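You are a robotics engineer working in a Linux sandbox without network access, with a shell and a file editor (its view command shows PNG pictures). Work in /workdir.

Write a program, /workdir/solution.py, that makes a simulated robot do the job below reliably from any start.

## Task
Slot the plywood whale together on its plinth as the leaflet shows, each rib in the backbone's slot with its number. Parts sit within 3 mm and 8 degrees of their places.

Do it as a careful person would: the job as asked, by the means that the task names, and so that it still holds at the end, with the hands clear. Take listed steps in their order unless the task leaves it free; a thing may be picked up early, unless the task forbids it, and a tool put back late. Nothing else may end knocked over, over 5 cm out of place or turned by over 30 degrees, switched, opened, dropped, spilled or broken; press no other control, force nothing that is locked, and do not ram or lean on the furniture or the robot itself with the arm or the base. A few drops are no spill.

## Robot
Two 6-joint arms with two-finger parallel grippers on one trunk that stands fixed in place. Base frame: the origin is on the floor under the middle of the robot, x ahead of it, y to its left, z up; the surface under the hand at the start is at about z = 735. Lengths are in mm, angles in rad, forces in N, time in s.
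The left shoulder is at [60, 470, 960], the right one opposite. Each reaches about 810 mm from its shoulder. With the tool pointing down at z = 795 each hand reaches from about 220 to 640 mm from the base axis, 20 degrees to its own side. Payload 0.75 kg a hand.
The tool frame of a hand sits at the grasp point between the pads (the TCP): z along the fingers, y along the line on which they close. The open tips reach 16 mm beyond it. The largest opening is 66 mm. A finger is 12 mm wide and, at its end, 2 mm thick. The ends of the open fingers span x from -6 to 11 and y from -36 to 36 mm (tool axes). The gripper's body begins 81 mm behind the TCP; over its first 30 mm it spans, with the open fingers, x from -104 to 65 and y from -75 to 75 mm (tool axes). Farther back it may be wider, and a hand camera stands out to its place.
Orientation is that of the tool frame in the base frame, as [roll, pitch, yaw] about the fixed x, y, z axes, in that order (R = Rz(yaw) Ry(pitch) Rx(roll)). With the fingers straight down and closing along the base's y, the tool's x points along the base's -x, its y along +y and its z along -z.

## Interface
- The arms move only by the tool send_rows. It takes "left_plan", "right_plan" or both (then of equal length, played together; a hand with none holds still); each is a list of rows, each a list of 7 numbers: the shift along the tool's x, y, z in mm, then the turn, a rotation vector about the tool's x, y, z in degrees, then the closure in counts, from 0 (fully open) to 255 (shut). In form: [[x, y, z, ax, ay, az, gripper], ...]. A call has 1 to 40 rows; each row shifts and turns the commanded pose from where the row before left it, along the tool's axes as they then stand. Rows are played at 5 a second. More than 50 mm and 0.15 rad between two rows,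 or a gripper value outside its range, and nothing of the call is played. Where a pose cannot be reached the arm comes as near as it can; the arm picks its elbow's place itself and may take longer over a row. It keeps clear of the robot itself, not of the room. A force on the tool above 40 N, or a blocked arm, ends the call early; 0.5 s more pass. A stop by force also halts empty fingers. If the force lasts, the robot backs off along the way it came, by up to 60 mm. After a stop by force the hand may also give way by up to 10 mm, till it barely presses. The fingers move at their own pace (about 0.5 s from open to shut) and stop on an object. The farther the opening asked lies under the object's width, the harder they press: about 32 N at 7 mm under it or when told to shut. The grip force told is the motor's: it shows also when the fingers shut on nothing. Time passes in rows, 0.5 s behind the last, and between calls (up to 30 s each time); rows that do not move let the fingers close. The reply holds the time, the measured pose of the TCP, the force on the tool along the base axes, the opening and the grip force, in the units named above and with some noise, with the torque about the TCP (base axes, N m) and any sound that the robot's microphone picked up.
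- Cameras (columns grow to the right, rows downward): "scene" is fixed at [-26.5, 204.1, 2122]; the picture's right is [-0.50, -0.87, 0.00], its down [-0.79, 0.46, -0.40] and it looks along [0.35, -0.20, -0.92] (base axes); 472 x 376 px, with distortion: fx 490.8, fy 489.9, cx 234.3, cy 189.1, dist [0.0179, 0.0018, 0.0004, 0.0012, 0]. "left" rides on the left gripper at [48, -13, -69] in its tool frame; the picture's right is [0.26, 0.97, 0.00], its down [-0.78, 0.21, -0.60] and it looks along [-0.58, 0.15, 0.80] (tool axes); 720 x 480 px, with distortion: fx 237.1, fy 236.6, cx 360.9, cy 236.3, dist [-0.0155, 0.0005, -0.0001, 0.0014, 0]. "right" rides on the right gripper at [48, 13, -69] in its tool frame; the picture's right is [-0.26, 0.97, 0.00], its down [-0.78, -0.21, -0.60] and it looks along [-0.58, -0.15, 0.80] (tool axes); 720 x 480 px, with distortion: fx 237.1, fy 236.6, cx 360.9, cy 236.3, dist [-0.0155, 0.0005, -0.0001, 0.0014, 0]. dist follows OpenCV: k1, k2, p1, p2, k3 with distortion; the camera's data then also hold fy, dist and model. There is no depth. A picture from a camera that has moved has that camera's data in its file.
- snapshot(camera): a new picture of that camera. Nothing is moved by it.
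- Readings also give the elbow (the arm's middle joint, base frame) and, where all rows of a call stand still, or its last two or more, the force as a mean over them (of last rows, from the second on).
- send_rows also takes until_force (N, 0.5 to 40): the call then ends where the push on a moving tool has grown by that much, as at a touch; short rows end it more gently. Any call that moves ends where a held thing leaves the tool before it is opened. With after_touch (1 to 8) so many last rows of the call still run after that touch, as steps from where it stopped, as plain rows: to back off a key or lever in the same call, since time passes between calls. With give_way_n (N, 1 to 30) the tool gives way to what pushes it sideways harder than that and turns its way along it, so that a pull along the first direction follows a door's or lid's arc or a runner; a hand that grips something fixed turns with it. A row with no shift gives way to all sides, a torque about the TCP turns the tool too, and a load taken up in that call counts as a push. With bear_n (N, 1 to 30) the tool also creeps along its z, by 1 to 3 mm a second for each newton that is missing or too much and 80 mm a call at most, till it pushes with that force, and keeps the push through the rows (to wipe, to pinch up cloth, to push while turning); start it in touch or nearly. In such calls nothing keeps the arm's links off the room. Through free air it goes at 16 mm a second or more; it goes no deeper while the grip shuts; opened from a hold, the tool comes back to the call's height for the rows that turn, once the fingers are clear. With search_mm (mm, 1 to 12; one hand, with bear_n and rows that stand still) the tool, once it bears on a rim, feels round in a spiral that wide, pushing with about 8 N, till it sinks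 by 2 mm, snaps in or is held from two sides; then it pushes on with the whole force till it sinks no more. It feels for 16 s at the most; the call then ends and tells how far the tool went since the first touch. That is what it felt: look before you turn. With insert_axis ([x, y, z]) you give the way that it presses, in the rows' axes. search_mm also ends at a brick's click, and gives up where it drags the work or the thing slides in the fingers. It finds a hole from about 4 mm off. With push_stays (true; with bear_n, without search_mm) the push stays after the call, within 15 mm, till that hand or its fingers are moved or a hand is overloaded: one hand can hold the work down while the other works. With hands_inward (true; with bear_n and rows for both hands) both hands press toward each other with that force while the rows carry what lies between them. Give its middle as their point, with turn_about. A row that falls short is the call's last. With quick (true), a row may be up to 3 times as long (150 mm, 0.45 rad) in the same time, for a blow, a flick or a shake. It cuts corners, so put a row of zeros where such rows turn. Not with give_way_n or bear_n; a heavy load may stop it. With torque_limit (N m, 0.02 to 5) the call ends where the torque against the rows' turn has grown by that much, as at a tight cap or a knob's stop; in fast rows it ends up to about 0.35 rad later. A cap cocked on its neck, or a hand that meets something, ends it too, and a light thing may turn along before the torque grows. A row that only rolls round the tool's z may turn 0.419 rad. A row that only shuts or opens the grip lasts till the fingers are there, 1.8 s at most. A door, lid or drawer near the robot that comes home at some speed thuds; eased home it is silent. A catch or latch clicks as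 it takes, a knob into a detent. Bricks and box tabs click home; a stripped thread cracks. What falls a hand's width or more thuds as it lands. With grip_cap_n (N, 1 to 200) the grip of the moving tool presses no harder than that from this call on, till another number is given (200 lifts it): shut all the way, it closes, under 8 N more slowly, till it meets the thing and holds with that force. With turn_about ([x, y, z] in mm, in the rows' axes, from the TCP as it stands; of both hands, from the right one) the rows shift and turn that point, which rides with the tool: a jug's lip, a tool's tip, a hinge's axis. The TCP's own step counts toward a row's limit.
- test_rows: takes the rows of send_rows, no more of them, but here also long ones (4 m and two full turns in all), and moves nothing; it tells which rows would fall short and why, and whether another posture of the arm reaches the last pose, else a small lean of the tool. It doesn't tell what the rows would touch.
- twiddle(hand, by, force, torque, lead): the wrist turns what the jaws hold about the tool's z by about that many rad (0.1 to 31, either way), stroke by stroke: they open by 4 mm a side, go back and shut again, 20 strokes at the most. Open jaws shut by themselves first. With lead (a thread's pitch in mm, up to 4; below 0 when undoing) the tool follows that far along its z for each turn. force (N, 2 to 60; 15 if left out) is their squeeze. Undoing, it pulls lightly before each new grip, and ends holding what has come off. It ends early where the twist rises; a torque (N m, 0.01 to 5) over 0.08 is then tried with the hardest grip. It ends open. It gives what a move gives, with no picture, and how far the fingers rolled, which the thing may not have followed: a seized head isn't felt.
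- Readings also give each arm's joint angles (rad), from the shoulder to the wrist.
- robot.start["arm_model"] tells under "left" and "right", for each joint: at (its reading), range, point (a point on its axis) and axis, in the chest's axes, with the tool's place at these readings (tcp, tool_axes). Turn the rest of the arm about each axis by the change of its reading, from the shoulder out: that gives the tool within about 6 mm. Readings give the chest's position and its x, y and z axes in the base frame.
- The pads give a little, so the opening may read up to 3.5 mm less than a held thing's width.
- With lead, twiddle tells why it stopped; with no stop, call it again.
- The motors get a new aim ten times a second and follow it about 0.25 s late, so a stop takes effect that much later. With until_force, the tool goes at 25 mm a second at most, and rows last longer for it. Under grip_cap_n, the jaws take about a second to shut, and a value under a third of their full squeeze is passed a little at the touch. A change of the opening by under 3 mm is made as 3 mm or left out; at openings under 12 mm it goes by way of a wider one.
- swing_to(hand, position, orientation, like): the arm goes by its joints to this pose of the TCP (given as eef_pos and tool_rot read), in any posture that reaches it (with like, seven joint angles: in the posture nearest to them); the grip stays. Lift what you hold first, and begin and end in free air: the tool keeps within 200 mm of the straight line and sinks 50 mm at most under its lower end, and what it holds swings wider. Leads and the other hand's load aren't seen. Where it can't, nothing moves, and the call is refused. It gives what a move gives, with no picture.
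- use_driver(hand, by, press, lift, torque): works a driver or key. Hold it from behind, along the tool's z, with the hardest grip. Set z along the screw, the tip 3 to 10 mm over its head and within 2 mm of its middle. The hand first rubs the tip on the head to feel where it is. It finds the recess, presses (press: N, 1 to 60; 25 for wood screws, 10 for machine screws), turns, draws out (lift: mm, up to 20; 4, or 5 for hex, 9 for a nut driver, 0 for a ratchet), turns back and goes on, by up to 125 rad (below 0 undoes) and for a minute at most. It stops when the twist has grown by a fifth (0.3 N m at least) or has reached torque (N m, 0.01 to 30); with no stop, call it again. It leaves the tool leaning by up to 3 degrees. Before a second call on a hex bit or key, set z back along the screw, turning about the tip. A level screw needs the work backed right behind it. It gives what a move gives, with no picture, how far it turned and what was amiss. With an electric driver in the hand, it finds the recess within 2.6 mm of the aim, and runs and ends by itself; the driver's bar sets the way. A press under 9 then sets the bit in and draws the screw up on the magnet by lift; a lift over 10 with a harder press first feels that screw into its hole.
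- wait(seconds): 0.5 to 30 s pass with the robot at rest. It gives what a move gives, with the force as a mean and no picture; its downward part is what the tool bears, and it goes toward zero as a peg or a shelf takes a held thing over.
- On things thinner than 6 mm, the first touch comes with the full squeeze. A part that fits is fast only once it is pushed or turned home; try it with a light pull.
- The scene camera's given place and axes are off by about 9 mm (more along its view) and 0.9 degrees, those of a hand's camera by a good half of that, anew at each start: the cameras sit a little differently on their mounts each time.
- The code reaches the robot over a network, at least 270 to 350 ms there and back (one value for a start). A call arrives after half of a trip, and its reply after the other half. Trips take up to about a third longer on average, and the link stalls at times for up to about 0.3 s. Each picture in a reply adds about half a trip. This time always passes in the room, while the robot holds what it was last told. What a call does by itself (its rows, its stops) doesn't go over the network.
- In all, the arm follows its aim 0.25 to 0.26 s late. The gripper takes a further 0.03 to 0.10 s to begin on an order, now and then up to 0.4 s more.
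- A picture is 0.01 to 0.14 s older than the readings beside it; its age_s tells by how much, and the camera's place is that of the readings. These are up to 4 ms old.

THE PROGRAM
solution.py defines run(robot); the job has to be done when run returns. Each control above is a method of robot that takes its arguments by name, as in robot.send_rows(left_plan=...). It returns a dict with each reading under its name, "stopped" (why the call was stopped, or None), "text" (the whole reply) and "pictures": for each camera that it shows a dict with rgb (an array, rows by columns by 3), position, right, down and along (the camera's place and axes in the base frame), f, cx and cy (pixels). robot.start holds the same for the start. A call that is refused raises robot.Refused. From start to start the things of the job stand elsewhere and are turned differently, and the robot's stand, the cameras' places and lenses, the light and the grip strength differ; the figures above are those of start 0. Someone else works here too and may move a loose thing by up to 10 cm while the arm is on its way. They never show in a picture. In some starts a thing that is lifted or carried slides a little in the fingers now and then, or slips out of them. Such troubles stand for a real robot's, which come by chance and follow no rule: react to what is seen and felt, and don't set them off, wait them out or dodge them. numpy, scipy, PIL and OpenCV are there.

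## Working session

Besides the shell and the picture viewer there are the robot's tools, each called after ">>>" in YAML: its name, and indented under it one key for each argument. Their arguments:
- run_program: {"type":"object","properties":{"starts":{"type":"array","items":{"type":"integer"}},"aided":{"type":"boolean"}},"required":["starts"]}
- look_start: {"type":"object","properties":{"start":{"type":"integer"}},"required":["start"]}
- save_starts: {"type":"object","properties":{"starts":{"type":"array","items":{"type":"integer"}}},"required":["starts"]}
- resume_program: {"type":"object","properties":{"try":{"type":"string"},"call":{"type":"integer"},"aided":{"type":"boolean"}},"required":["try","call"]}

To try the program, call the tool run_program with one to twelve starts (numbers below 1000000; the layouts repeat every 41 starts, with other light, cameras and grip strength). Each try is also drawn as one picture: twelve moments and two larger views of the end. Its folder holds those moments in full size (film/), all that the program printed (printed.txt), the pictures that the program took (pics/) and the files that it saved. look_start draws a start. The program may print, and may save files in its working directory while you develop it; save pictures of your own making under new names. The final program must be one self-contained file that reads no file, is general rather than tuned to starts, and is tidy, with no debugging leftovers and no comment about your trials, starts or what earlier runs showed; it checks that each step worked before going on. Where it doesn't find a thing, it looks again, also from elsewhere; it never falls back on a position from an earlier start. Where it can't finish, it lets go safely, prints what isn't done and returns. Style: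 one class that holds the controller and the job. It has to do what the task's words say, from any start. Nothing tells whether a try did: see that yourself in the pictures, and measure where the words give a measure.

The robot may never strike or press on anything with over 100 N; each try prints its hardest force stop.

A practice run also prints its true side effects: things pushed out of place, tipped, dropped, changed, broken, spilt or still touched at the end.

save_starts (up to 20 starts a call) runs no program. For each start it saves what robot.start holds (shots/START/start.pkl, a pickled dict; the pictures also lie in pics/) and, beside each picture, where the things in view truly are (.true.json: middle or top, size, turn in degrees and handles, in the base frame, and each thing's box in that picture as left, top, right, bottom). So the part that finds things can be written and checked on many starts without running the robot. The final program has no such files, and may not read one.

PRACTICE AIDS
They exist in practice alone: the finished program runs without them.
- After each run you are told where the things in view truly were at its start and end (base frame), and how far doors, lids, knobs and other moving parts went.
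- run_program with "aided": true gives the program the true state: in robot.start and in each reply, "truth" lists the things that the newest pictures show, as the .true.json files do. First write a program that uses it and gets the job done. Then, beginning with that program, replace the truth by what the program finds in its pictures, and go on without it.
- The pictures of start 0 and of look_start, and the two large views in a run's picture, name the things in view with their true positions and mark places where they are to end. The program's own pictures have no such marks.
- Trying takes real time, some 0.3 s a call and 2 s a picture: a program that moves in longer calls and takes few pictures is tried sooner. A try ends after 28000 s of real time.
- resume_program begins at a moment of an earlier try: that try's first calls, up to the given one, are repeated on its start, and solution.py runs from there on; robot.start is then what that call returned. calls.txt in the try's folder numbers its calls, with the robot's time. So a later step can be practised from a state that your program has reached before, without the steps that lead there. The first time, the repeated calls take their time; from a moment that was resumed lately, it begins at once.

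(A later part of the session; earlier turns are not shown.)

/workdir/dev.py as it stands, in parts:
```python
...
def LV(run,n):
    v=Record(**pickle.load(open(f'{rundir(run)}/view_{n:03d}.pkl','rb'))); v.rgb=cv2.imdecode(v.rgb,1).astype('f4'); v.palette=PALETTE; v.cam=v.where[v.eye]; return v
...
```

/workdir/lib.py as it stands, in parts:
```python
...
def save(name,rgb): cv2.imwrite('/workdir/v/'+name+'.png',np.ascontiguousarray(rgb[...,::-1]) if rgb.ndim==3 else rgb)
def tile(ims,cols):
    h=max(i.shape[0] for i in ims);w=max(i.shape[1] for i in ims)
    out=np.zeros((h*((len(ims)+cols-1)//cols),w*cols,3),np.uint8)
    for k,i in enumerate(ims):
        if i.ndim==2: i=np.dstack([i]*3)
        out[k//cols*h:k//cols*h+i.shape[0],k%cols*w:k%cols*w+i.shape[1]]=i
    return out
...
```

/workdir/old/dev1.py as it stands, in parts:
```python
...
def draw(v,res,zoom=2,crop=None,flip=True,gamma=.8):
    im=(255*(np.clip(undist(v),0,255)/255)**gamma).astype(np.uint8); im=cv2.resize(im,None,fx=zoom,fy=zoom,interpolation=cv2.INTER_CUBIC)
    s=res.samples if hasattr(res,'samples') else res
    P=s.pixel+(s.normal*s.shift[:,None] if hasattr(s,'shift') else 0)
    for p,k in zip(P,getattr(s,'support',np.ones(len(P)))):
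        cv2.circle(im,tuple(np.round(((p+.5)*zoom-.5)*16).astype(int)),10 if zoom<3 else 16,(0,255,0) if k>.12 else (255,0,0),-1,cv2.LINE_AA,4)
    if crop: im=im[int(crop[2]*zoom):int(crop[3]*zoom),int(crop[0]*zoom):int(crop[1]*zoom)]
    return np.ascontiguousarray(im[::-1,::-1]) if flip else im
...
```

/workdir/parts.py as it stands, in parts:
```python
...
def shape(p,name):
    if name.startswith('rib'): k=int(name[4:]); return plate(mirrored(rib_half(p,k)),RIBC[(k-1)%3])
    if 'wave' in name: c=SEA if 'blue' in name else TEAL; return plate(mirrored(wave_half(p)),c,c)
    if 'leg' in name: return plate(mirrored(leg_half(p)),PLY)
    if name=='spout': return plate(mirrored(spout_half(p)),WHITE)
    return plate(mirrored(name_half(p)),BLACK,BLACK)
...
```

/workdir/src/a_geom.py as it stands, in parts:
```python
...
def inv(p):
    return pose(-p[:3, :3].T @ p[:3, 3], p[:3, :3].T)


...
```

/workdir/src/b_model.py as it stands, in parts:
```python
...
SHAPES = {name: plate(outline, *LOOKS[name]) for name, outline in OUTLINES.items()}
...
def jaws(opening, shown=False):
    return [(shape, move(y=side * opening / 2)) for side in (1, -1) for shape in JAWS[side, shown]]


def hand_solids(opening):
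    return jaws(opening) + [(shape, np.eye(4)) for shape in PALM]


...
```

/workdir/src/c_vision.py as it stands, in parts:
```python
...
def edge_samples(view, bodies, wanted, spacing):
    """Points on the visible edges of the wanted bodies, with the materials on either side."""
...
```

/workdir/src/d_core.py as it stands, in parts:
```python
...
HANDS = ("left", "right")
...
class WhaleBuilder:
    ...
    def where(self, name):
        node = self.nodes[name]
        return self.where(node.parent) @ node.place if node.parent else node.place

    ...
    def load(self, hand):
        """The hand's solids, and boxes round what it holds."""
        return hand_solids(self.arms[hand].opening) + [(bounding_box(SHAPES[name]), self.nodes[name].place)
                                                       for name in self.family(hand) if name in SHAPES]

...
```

```bash
cd /workdir && python -c "import matplotlib" ; cat > jp.py <<'EOF'
import pickle,numpy as np,cv2,sys
def plot(series,w=300,h=230,lim=None,title=''):
    im=np.full((h,w,3),255,'u1')
    allp=np.vstack([np.c_[x,y] for x,y,_ in series]); lo,hi=allp.min(0),allp.max(0)
    f=lambda x,y:(int(10+(x-lo[0])/(hi[0]-lo[0]+1e-9)*(w-20)),int(h-10-(y-lo[1])/(hi[1]-lo[1]+1e-9)*(h-30)))
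    for x,y,c in series:
        for k in range(len(x)):
            if k: cv2.line(im,f(x[k-1],y[k-1]),f(x[k],y[k]),c,1,cv2.LINE_AA)
            cv2.circle(im,f(x[k],y[k]),2,(0,0,200),-1)
    cv2.putText(im,f'{title} x{hi[0]-lo[0]:.0f} y[{lo[1]:.1f},{hi[1]:.1f}]',(4,12),0,.42,(0,0,0),1); cv2.rectangle(im,(0,0),(w-1,h-1),(0,0,0))
    return im
if __name__=='__main__':
    D=pickle.load(open(sys.argv[1],'rb'))
    rows=[np.hstack([plot([(1000*d[:,6+j],1000*(d[:,6+j]-d[:,j]),(150,150,150))],title=f'J{j+1}') for j in range(6)]) for d in D]
    cv2.imwrite('v/j.png',np.vstack(rows))
EOF
python jp.py runs/014_start8/joints.pkl
```

```text
Traceback (most recent call last):
  File "<string>", line 1, in <module>
    import matplotlib
ModuleNotFoundError: No module named 'matplotlib'
```

View /workdir/v/j.png

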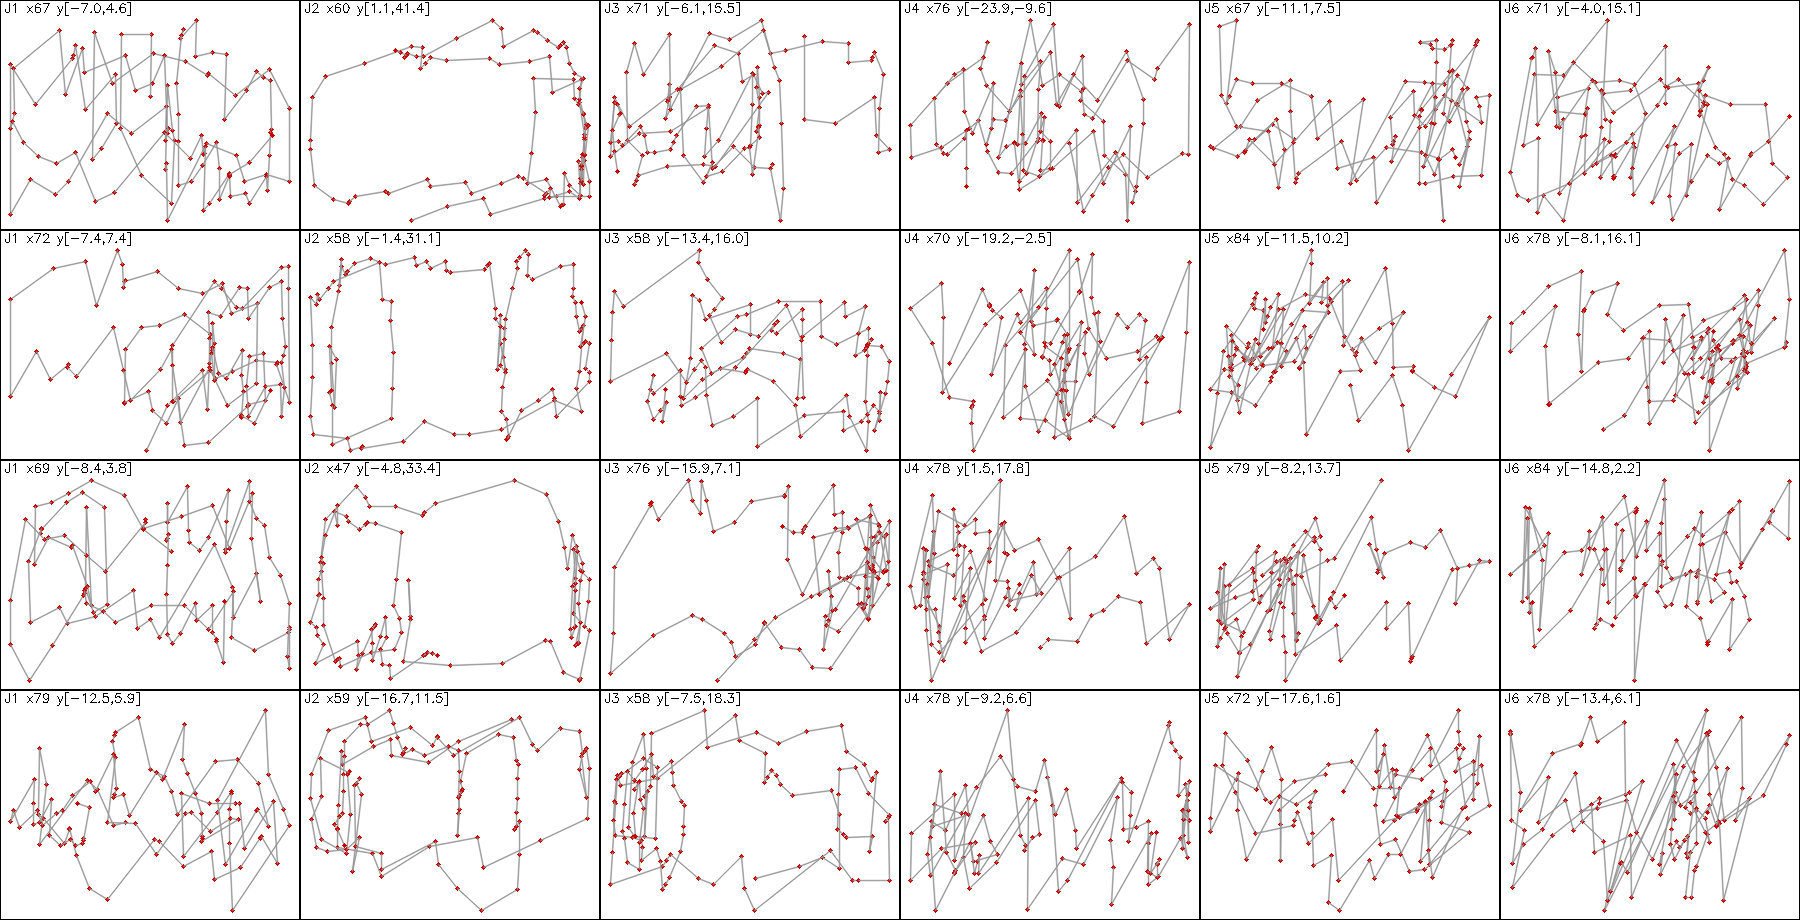

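```bash
cd /workdir && python - <<'EOF'
import pickle,numpy as np
np.set_printoptions(precision=1,suppress=True,linewidth=200)
D=pickle.load(open('runs/014_start8/joints.pkl','rb'))
d=D[0]*1000
for k in range(60,100): print(k,'dcmd',d[k,:6]-d[k-1,:6],'dread',d[k,6:]-d[k-1,6:],'lag',d[k,6:]-d[k,:6])
EOF
head -c 1500 runs/014_start8/calls.txt
```

```text
60 dcmd [ 3.9  5.5  8.2 -7.9  8.4 -8.5] dread [ 2.7  6.5  2.7 -9.7  6.  -6.2] lag [ -2.5   6.9  -6.1 -14.2  -6.    9.4]
61 dcmd [ 4.5  1.  -2.7 -7.1  2.3 -2.6] dread [  3.6   0.6   0.7 -10.    4.4  -3.3] lag [ -3.3   6.5  -2.7 -17.1  -3.9   8.7]
62 dcmd [ 4.6  5.6 -7.5  2.7  5.  -1.8] dread [ 4.1  8.4 -0.5  0.4  8.7 -1.1] lag [ -3.7   9.3   4.3 -19.4  -0.1   9.4]
63 dcmd [ 4.   1.9 -5.2  7.4  8.1 -8.8] dread [  4.6   0.6  -0.5   8.1   1.9 -12. ] lag [ -3.1   7.9   8.9 -18.7  -6.3   6.2]
64 dcmd [ 7.8  6.7 -2.6  6.1  7.6 -8.5] dread [ 5.   7.5 -1.2  7.4  8.6 -5.3] lag [ -5.9   8.7  10.3 -17.3  -5.3   9.4]
65 dcmd [ 3.9  3.3 -6.8  2.1  4.9 -3.9] dread [ 4.4  1.1 -2.8  2.6  0.7 -8.4] lag [ -5.4   6.5  14.3 -16.8  -9.5   4.8]
66 dcmd [ 8.5  4.6 -6.8  4.4  3.2 -6.2] dread [ 12.    6.5 -10.7   2.3  10.2  -0.9] lag [ -1.9   8.5  10.5 -19.   -2.5  10.1]
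67 dcmd [ 7.9  2.2 -7.9  4.5  3.2 -3.7] dread [  6.4   3.5 -10.4   2.9   6.2  -1.7] lag [ -3.4   9.9   8.  -20.5   0.5  12.1]
68 dcmd [1.3 1.4 7.9 3.7 3.5 7.3] dread [2.6 1.1 0.7 3.6 2.7 1.6] lag [ -2.1   9.6   0.8 -20.6  -0.3   6.3]
69 dcmd [1.6 8.  7.9 4.7 6.5 7.9] dread [0.5 4.9 5.  7.2 2.6 7.7] lag [ -3.2   6.5  -2.1 -18.   -4.2   6.1]
70 dcmd [0. 0. 0. 0. 0. 0.] dread [ 0.  -0.4  2.2 -0.  -1.7  0.1] lag [ -3.1   6.1   0.  -18.1  -6.    6.2]
71 dcmd [0. 0. 0. 0. 0. 0.] dread [ 0.4  1.3 -1.4 -0.2  2.4  0.5] lag [ -2.7   7.4  -1.4 -18.2  -3.6   6.7]
72 dcmd [ 3.1  1.6  3.5 -3.4  2.   2. ] dread [-0.6 -0.2  4.   0.3 -2.4 -0.6] lag [ -6.4   5.7  -0.9 -14.6  -8.    4.1]
73 dcmd [ 1.2  2.9  3.3 -1.4 -2.8  3.5] dread [ 1.6  4.1  5.7  0.6  2.4 -0.2] lag [ -6.1   6.9   1.6 -12.5  -2.9   0.4]
74 dcmd [ 3.   3.8  1.1 -3.5 -1.7  3.4] dread [ 4.7  2.3  1.3 -5.1 -0.8  6.4] lag [ -4.3   5.4   1.7 -14.2  -1.9   3.4]
75 dcmd [ 1.5 -3.9  3.7 -1.4 -3.9 -1.8] dread [ 0.2  0.2  0.8  0.  -0.9  0.2] lag [ -5.6   9.5  -1.3 -12.7   1.    5.4]
76 dcmd [ 3.4 -2.2 -3.6  1.9 -2.  -1.6] dread [ 3.5  0.2  1.8 -0.4 -9.2 -1.4] lag [ -5.5  11.9   4.1 -15.   -6.2   5.6]
77 dcmd [ 1.6 -2.3 -3.2  3.3 -1.3 -3.8] dread [ 1.1  0.1 -0.1  0.6  2.7 -1.1] lag [ -6.   14.3   7.2 -17.7  -2.1   8.4]
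78 dcmd [ 2.4  2.8 -3.7  2.5 -1.2  3.8] dread [ 4.  -0.2 -0.5 -0.9  0.1  0.2] lag [ -4.4  11.4  10.4 -21.1  -0.8   4.8]
79 dcmd [ 1.   2.3  1.9  1.3 -3.2  2. ] dread [ 0.2 -0.1 -0.3  1.9 -0.8 -1.4] lag [ -5.3   9.    8.2 -20.5   1.6   1.4]
80 dcmd [-1.4 -3.   3.   1.  -2.5  3.2] dread [ 0.6  0.1  0.8  5.  -9.8  3.9] lag [ -3.2  12.1   6.  -16.5  -5.7   2.1]
81 dcmd [-1.1 -1.5  1.9  1.1 -1.3  2.6] dread [ 0.2  0.7 -0.8 -0.5  1.   0.4] lag [ -1.9  14.3   3.4 -18.2  -3.4  -0.1]
82 dcmd [0. 0. 0. 0. 0. 0.] dread [ 0.2 -0.1  0.5  0.  -0.4  0.2] lag [ -1.8  14.2   3.9 -18.2  -3.8   0.1]
83 dcmd [0. 0. 0. 0. 0. 0.] dread [ 0.   0.1  0.1 -0.  -0.3  0. ] lag [ -1.8  14.3   4.  -18.2  -4.1   0.1]
84 dcmd [-3.1 -3.6  1.5  1.6 -2.9  1.8] dread [-0.2 -0.1  0.2 -0.6 -0.5  4.9] lag [  1.1  17.8   2.8 -20.4  -1.6   3.3]
85 dcmd [-1.7 -2.  -1.4  2.4  3.1  2. ] dread [-1.5  0.5 -2.2  2.6  5.5 -0.3] lag [  1.3  20.3   1.9 -20.2   0.8   0.9]
86 dcmd [-2.  -2.7 -4.  -1.9  2.4  2.9] dread [-1.6 -0.7  0.5  0.   0.2  0.3] lag [  1.6  22.4   6.4 -18.3  -1.4  -1.6]
87 dcmd [-1.4 -3.9 -3.5 -3.5  3.8  3.9] dread [-2.4 -0.9 -0.1 -2.7  2.8 10.4] lag [  0.5  25.4   9.7 -17.5  -2.4   4.9]
88 dcmd [-3.6 -2.2 -1.4 -1.   2.9  1.7] dread [-5.3 -0.  -8.7  0.2  7.7 -5.5] lag [ -1.2  27.6   2.5 -16.3   2.3  -2.3]
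89 dcmd [-3.3 -1.4 -1.6 -2.2  3.6  2. ] dread [ 0.4  0.8 -3.4 -4.3  2.4  6.7] lag [  2.6  29.7   0.7 -18.4   1.2   2.3]
90 dcmd [-3.5 -2.8 -2.5 -2.1 -1.4  2.4] dread [-3.4 -1.9  0.5 -2.2 -4.5  3.2] lag [  2.7  30.7   3.7 -18.5  -2.    3.1]
91 dcmd [-3.9 -3.  -1.9 -2.9 -2.   3.4] dread [-4.1 -1.   0.6  1.  -1.3 -1.4] lag [  2.5  32.7   6.2 -14.6  -1.2  -1.7]
92 dcmd [-1.9 -3.9 -3.  -2.1 -2.6 -3.3] dread [ 0.2 -0.7 -3.  -4.2  1.4  5.4] lag [  4.6  35.9   6.2 -16.7   2.7   7. ]
93 dcmd [-2.7 -1.6 -2.  -3.3 -2.1 -3.3] dread [-3.8 -0.6 -5.2 -3.2  0.5 -2. ] lag [  3.5  36.9   3.  -16.7   5.2   8.3]
94 dcmd [0. 0. 0. 0. 0. 0.] dread [ 0.5 -0.6 -0.7 -1.8  0.3  1. ] lag [  4.1  36.3   2.2 -18.5   5.6   9.4]
95 dcmd [0. 0. 0. 0. 0. 0.] dread [-0.4 -0.4 -0.8  1.2 -0.5  1.2] lag [  3.7  35.9   1.4 -17.3   5.1  10.6]
96 dcmd [ 1.7 -4.  -3.7 -2.6 -1.2 -2.8] dread [ -1.1  -2.4  -3.9   0.6  -1.5 -10.4] lag [  0.9  37.4   1.2 -14.1   4.7   3. ]
97 dcmd [ 2.1 -3.6 -1.9 -2.  -2.8  1.8] dread [ 0.4 -2.  -1.9 -5.6 -2.7  1.9] lag [ -0.8  39.    1.2 -17.7   4.8   3.1]
98 dcmd [ 1.7 -1.3 -2.7 -3.8 -1.1  3.6] dread [ 0.1 -0.9 -0.9 -2.2 -0.7 -1.3] lag [ -2.4  39.4   3.  -16.1   5.3  -1.8]
99 dcmd [ 2.4 -3.  -1.7 -3.1 -2.5  3. ] dread [-0.1 -6.3 -0.8 -0.1 -2.3  0.8] lag [ -5.   36.1   4.  -13.1   5.4  -4. ]
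1 4.3 s send_rows
2 10.4 s send_rows
3 11.9 s send_rows
4 13.6 s send_rows
5 15.3 s send_rows
6 16.8 s send_rows
7 18.6 s send_rows
8 20.3 s send_rows
9 21.8 s send_rows
10 23.3 s send_rows
11 24.8 s send_rows
12 26.3 s send_rows
13 27.6 s send_rows
14 28.8 s send_rows
15 30.6 s send_rows
16 32.1 s send_rows
17 33.8 s send_rows
18 35.5 s send_rows
19 37.4 s send_rows
20 39.1 s send_rows
21 40.8 s send_rows
22 42.5 s send_rows
23 44.2 s send_rows
24 46.1 s send_rows
25 47.4 s send_rows
26 48.8 s send_rows
27 50.2 s send_rows
28 51.7 s send_rows
29 53.2 s send_rows
30 54.9 s send_rows
31 56.6 s send_rows
32 58.1 s send_rows
33 59.6 s send_rows
34 61.1 s send_rows
35 62.6 s send_rows
36 64.1 s send_rows
37 65.4 s send_rows
38 66.8 s send_rows
39 68.5 s send_rows
40 70.3 s send_rows
41 71.9 s send_rows
42 73.4 s send_rows
43 75.3 s send_rows
44 77.0 s send_rows
45 78.9 s send_rows
46 80.8 s send_rows
47 82.8 s send_rows
48 84.6 s send_rows
49 85.9 s send_rows
50 87.2 s send_rows
51 88.9 s send_rows
52 90.4 s send_rows
53 91.9 s send_rows
54 93.3 s send_rows
55 95.0 s send_rows
56 96.7 s send_rows
57 98.2 s send_rows
58 100.0 s send_rows
59 101.6 s send_rows
60 103.2 s send_rows
61 104.4 s send_rows
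62 105.8 s send_rows
63 107.7 s send_rows
64 109.2 s send_rows
65 110.9 s send_rows
66 112.6 s send_rows
67 114.5 s send_rows
68 116.0 s send_rows
69 117.7 s send_rows
70 119.6 s send_rows
71 121.5 s send_rows
72 123.4 s send_rows
73 124.7 s send_rows
74 126.0 s send_rows
75 127.5 s se
```

```bash
cd /workdir && awk '/===== rib 1/,/===== rib 2/' runs/013_start8/log.txt | cut -c1-230 | awk '/hover miss/,0' | head -42; tail -32 runs/013_start8/log.txt | cut -c1-260 | head -22; sed -n '/^def draw/,/^def /p' old/dev1.py | head -30; grep -n "def " lib.py
```

```text
   hover miss [ 0.15 -0.15 -1.72  0.01  0.01  0.15]
 > advance left
l t 919.7 at [364.3 165.  880.1] lag [ -9  -2  10 -11  -8   3] F [1.6, -1.7, 2.0] op 51.1  
l t 921.4 at [364.4 165.  878. ] lag [ -7  -4   7 -16  -3   8] F [1.7, -1.2, 2.5] op 51.1  
l t 923.1 at [363.7 165.6 873.7] lag [ -6  -3   6 -16  -1   8] F [-0.2, 0.2, 1.6] op 51.1  
l t 924.8 at [363.5 166.  868. ] lag [ -5   3   4 -17   4   7] F [-1.1, 1.6, 1.6] op 51.1  
l t 926.4 at [364.4 164.7 865.9] lag [ -4   0   1 -18   5   6] F [0.3, -0.7, 2.2] op 51.1  
l t 928.2 at [364.7 164.3 862.6] lag [ -4   1  -3 -18   7   5] F [1.1, -1.3, 3.9] op 51.1  
l t 929.8 at [363.  166.5 858.3] lag [ -3  -3   5 -19   5   4] F [2.2, -2.9, 1.5] op 51.1  
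l t 931.6 at [363.1 165.5 855.3] lag [ -3 -10  13 -16  -4   4] F [0.2, -0.3, 3.1] op 51.1  
l t 933.2 at [363.2 166.1 848.3] lag [ -3  -4  13 -15  -5   5] F [-1.8, 2.2, 1.5] op 51.1  
l t 935.0 at [363.4 166.  846.1] lag [ -3  -7  12 -15   1   5] F [-0.1, 0.5, 2.5] op 51.1  
l t 936.8 at [364.1 166.4 840.2] lag [ -5  -1  10 -13   2   2] F [-2.6, 2.3, 1.3] op 51.1  
l t 938.5 at [364.8 165.9 835.8] lag [ -7   1   7 -11   4  -2] F [-2.2, 2.3, 2.1] op 51.1  
l t 940.2 at [366.5 165.1 832.8] lag [ -9   0   4 -15   0   1] F [0.8, -0.4, 1.2] op 51.1  
l t 941.9 at [365.9 165.5 830.2] lag [-11  -3   4 -15   0   0] F [0.8, -1.4, 3.4] op 51.1  
l t 943.5 at [365.1 164.5 828.7] lag [-10  -8   3 -15   1   0] F [2.1, -1.6, 3.9] op 51.1  
l t 945.4 at [363.7 166.3 824.5] lag [-11  -9   6 -14   2   0] F [1.7, -0.9, 4.6] op 51.1  
l t 947.0 at [363.2 166.4 820.1] lag [-10  -8  10 -14   1  -1] F [0.0, 0.7, 3.6] op 51.1  
  reg 82 left camera plinth:112/125 backbone:61/354 bluewave:33/37 frontleg:65/99 nameplate:42/49 tealwave:19/42 hindleg:24/27 rib1:5/108 moved [ 0.35 -0.01  0.2   0.03  0.05  0.03]
  reg 82 left camera plinth:94/129 backbone:91/325 bluewave:38/42 frontleg:50/105 nameplate:37/45 tealwave:18/42 hindleg:28/34 rib1:85/89 moved [ 0.03 -0.22  0.46  0.21  0.12  0.46]
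  reg 82 left camera plinth:123/132 backbone:65/345 bluewave:36/39 frontleg:62/97 nameplate:41/48 tealwave:19/40 hindleg:26/30 rib1:5/108 moved [ 0.37 -0.02  0.2   0.02  0.05  0.03]
   in hand [-0.31  0.09  0.08 -0.05 -9.31  0.11]
   seated [ -1.61   4.34 -12.89   9.35  -0.14  -0.72] strain 4.065477870541486
l t 949.8 at [363.1 166.6 819. ] lag [-11  -2  13 -14  -8   0] F [-0.4, 0.8, 1.6] op 51.1  
 > back_off left 75.65752987330717
 > advance left 5 16
l t 952.3 at [362.  168.5 821.1] lag [-11  24  16 -17  -7   6] F [1.0, -0.6, -4.0] op 51.1  
l t 954.2 at [362.1 168.1 824.2] lag [-10  27  19 -19  -8   6] F [0.5, 0.5, -4.8] op 51.1  
l t 956.1 at [362.9 167.2 828.2] lag [-10  33  13 -20  -2   8] F [-0.1, 0.1, -5.9] op 51.1  
l t 958.0 at [363.7 164.3 836.5] lag [ -9  25  12 -16  -8   9] F [7.3, -7.2, -3.6] op 51.1  
l t 959.9 at [364.  164.2 841.4] lag [ -7  25  10 -16 -15  10] F [6.1, -5.9, -4.6] op 51.1  
l t 961.8 at [361.7 166.8 845.6] lag [ -6  28  10 -15  -6   8] F [4.6, -4.2, -3.8] op 51.1  
l t 963.7 at [360.9 167.6 848.9] lag [ -4  26  23 -15 -12  10] F [1.9, -1.6, -5.4] op 51.1  
l t 965.7 at [361.6 168.  853.3] lag [ -4  28  23 -16  -8  11] F [-0.2, -0.5, -6.7] op 51.1  
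l t 967.6 at [363.  166.2 860.1] lag [ -4  28  16 -16  -1  13] F [-0.4, -0.8, -6.0] op 51.1  
l t 969.5 at [363.8 165.1 864.5] lag [ -4  31  12 -14  -4   3] F [2.4, -2.2, -4.5] op 51.1  
l t 971.5 at [363.7 165.9 871.4] lag [ -6  26  13 -11  -6  -1] F [3.7, -4.9, -3.8] op 51.1  
l t 973.4 at [362.8 167.1 876. ] lag [ -6  25  16 -11  -5   2] F [2.1, -2.3, -5.0] op 51.1  
l t 975.5 at [362.1 168.1 879.4] lag [ -7  26  21 -10  -6   4] F [0.3, 0.2, -6.6] op 51.1  
l t 977.4 at [362.7 168.  883.6] lag [ -8  25  25 -12  -9   7] F [-0.2, 0.1, -5.0] op 51.1  
l t 979.2 at [364.2 167.3 889.4] lag [ -9  26  21 -16  -7   9] F [-0.2, -0.8, -5.7] op 51.1  
  reg 106 left camera plinth:82/143 backbone:53/413 rib1:7/67 bluewave:71/106 frontleg:1/99 tealwave:20/41 hindleg:76/88 rib2:6/118 moved [ 3.14  0.71 -1.73  0.05  0.24 -0.02]
  reg 106 left camera plinth:74/141 backbone:52/410 rib1:8/67 bluewave:71/105 frontleg:3/103 tealwave:21/43 hindleg:77/88 rib2:26/129 moved [ 3.13  0.66 -1.71  0.03  0.24 -0.05]
!! TROUBLE in set_in Lost plinth
Traceback (most recent call last):
  File "solution.py", line 1392, in run
    try: b.build()
         ~~~~~~~^^
  File "solution.py", line 1341, in build
    self.install(name)
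    ~~~~~~~~~~~~^^^^^^
  File "solution.py", line 1384, in f
    try: return getattr(WhaleBuilder, name)(self, *a, **k)
                ~~~~~~~~~~~~~~~~~~~~~~~~~~~^^^^^^^^^^^^^^^
  File "solution.py", line 1336, in install
    self.set_in(chain[-1][0], name, turned)
    ~~~~~~~~~~~^^^^^^^^^^^^^^^^^^^^^^^^^^^^
  File "solution.py", line 1384, in f
    try: return getattr(WhaleBuilder, name)(self, *a, **k)
                ~~~~~~~~~~~~~~~~~~~~~~~~~~~^^^^^^^^^^^^^^^
  File "solution.py", line 1308, in set_in
    self.check_load(hand, name, "plinth")
    ~~~~~~~~~~~~~~~^^^^^^^^^^^^^^^^^^^^^^
def draw(v,res,zoom=2,crop=None,flip=True,gamma=.8):
    im=(255*(np.clip(undist(v),0,255)/255)**gamma).astype(np.uint8); im=cv2.resize(im,None,fx=zoom,fy=zoom,interpolation=cv2.INTER_CUBIC)
    s=res.samples if hasattr(res,'samples') else res
    P=s.pixel+(s.normal*s.shift[:,None] if hasattr(s,'shift') else 0)
    for p,k in zip(P,getattr(s,'support',np.ones(len(P)))):
        cv2.circle(im,tuple(np.round(((p+.5)*zoom-.5)*16).astype(int)),10 if zoom<3 else 16,(0,255,0) if k>.12 else (255,0,0),-1,cv2.LINE_AA,4)
    if crop: im=im[int(crop[2]*zoom):int(crop[3]*zoom),int(crop[0]*zoom):int(crop[1]*zoom)]
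    return np.ascontiguousarray(im[::-1,::-1]) if flip else im
def calib_mount(L,h):
3:def camR(p): return np.array([p['right'],p['down'],p['along']],float).T
4:def K(p): return np.array([[p['f'],0,p['cx']],[0,p.get('fy',p['f']),p['cy']],[0,0,1.]])
5:def proj(p,X):
9:def rays(p,uv):
12:def onz(p,uv,z):
15:def start(s): return pickle.load(open(f'/workdir/shots/{s}/start.pkl','rb'))
16:def truth(s): return json.load(open(f'/workdir/shots/{s}/pics/000_scene.true.json'))['things']
18:def snap(run,n):
21:def pic(run,n):
23:def save(name,rgb): cv2.imwrite('/workdir/v/'+name+'.png',np.ascontiguousarray(rgb[...,::-1]) if rgb.ndim==3 else rgb)
24:def tile(ims,cols):
31:def rect(p,o,u,v,w,h,res=1.):
39:def snap(run,n):
42:def snaps(run):
```

```bash
cd /workdir && cat > vw.py <<'EOF'
"""python vw.py RUN N N N ... : model edges over dumped views -> v/w.png"""
from dev import *
def over(v,zoom=1,only=None,plain=False):
    eye=inv(v.where[v.eye]); names=[n for n in v.where if n in SHAPES and n not in('leaflet','trunk')]
    bodies=[(SHAPES[n],eye@v.where[n]) for n in names]; k=len(bodies)
    for h in HANDS: bodies+=[(s,eye@v.where[h]@p) for s,p in (jaws(v.opening[h]) if h in v.eye else hand_solids(v.opening[h]))]
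    s=edge_samples(v,bodies,range(k),3)
    if plain: s.pixel=s.pixel[:0]
    im=draw(v,s,zoom,flip='scene' not in v.eye); cv2.putText(im,str(v.n),(6,22),0,.7,(255,255,0),2); return im
if __name__=='__main__':
    a=sys.argv[2:]; z=1
    if a[0][0]=='z': z=float(a.pop(0)[1:])
    ims=[over(LV(sys.argv[1],int(n.rstrip('p'))),z,plain=n.endswith('p')) for n in a]
    h,w=max(i.shape[0] for i in ims),max(i.shape[1] for i in ims)
    ims=[cv2.copyMakeBorder(i,0,h-i.shape[0],0,w-i.shape[1],0) for i in ims]
    save('w',tile(ims,min(len(ims),2)))
EOF
awk '/===== backbone/,/===== rib 2/' runs/013_start8/log.txt | grep -E "reg|=====|seated|placed" | cut -c1-200 | head -24; python vw.py 013_start8 72 73 79 81 82 106
```

```text
===== backbone [('left', array([-64.,   0.,  25.,   0., 180.,   0.]), 6.0)]
  reg 66 left camera rest:174/181 backbone:151/157 moved [-1.72 -0.32  0.01  0.01  0.12 -0.49]
  reg 67 left camera rest:167/170 backbone:213/220 moved [ 0.14  0.14  0.2  -0.11  0.11  0.02]
  reg 68 left camera rest:143/159 backbone:265/273 moved [-0.2  -0.41 -0.14  0.06  0.01 -0.07]
  reg 69 left camera rest:76/85 backbone:136/148 moved [-0.54  0.42 -0.07  0.07  0.05  0.02]
  reg 70 left camera plinth:100/100 bluewave:32/34 frontleg:44/47 nameplate:5/9 backbone:176/192 moved [ 0.69 -0.23  0.13 -0.07 -0.06  0.05]
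  reg 71 left camera plinth:86/87 bluewave:69/72 frontleg:58/59 nameplate:4/7 backbone:179/191 moved [ 0.21  0.01  0.03 -0.01 -0.07  0.03]
  reg 72 left camera plinth:80/85 bluewave:66/69 frontleg:59/63 backbone:171/178 moved [-0.1  -0.08 -0.03 -0.04 -0.04  0.02]
  reg 73 left camera plinth:82/82 bluewave:60/64 frontleg:68/123 backbone:164/176 moved [-0.02 -0.07 -0.14  0.15  0.06  0.06]
   seated [ 3.41  0.78  0.28  0.33 -0.57 -0.16] strain 8.670159526844714
  reg 74 left camera plinth:119/121 backbone:146/148 bluewave:64/65 frontleg:57/61 nameplate:5/9 tealwave:11/19 hindleg:8/20 moved [-0.75 -0.03 -0.14 -0.06  0.05 -0.07]
   placed [ 0.25  0.3  -0.07 -0.44 -0.04 -0.07]
===== rib 1 [('left', array([   0.  ,    0.  ,   33.58,  120.95, -120.95,   12.71]), 51.8)]
  reg 75 left camera leftrack:316/366 rib1:53/61 spout:56/56 rib2:74/82 rib6:40/40 rib3:114/119 rib4:65/73 rib5:56/62 moved [ 0.5   0.67  0.27  0.14 -0.04  0.12]
  reg 76 left camera leftrack:299/389 rib1:99/99 spout:91/92 rib2:117/123 rib6:26/27 rib3:126/127 rib4:23/54 rib5:20/20 moved [-0.27 -0.14  0.12  0.02  0.04 -0.02]
  reg 77 left camera leftrack:270/376 rib1:136/143 spout:67/67 rib2:160/169 rib6:4/6 rib3:47/47 rib4:11/28 rib5:2/3 moved [-0.19 -0.16 -0.09 -0.   -0.04 -0.03]
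  reg 78 left camera leftrack:308/363 spout:61/61 rib2:45/49 rib6:8/8 rib3:121/124 rib4:57/77 rib5:34/37 rib1:144/146 moved [ 0.19  0.01  0.07  0.02  0.02 -0.03]
  reg 79 left camera plinth:120/120 backbone:196/213 bluewave:14/15 nameplate:31/33 tealwave:16/27 hindleg:34/45 rib1:141/147 moved [ 0.22 -0.22  0.13 -0.02 -0.06  0.06]
  reg 80 left camera plinth:151/151 backbone:247/257 bluewave:25/29 frontleg:4/4 nameplate:35/40 tealwave:22/34 hindleg:34/51 rib1:138/141 moved [ 0.02  0.22 -0.07  0.09  0.02 -0.06]
  reg 81 left camera plinth:153/153 backbone:260/275 bluewave:28/31 frontleg:20/25 nameplate:36/40 tealwave:23/37 hindleg:41/60 rib1:140/147 moved [-0.11 -0.17 -0.08 -0.05  0.02 -0.03]
  reg 82 left camera plinth:112/125 backbone:61/354 bluewave:33/37 frontleg:65/99 nameplate:42/49 tealwave:19/42 hindleg:24/27 rib1:5/108 moved [ 0.35 -0.01  0.2   0.03  0.05  0.03]
  reg 82 left camera plinth:94/129 backbone:91/325 bluewave:38/42 frontleg:50/105 nameplate:37/45 tealwave:18/42 hindleg:28/34 rib1:85/89 moved [ 0.03 -0.22  0.46  0.21  0.12  0.46]
  reg 82 left camera plinth:123/132 backbone:65/345 bluewave:36/39 frontleg:62/97 nameplate:41/48 tealwave:19/40 hindleg:26/30 rib1:5/108 moved [ 0.37 -0.02  0.2   0.02  0.05  0.03]
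   seated [ -1.61   4.34 -12.89   9.35  -0.14  -0.72] strain 4.065477870541486
```

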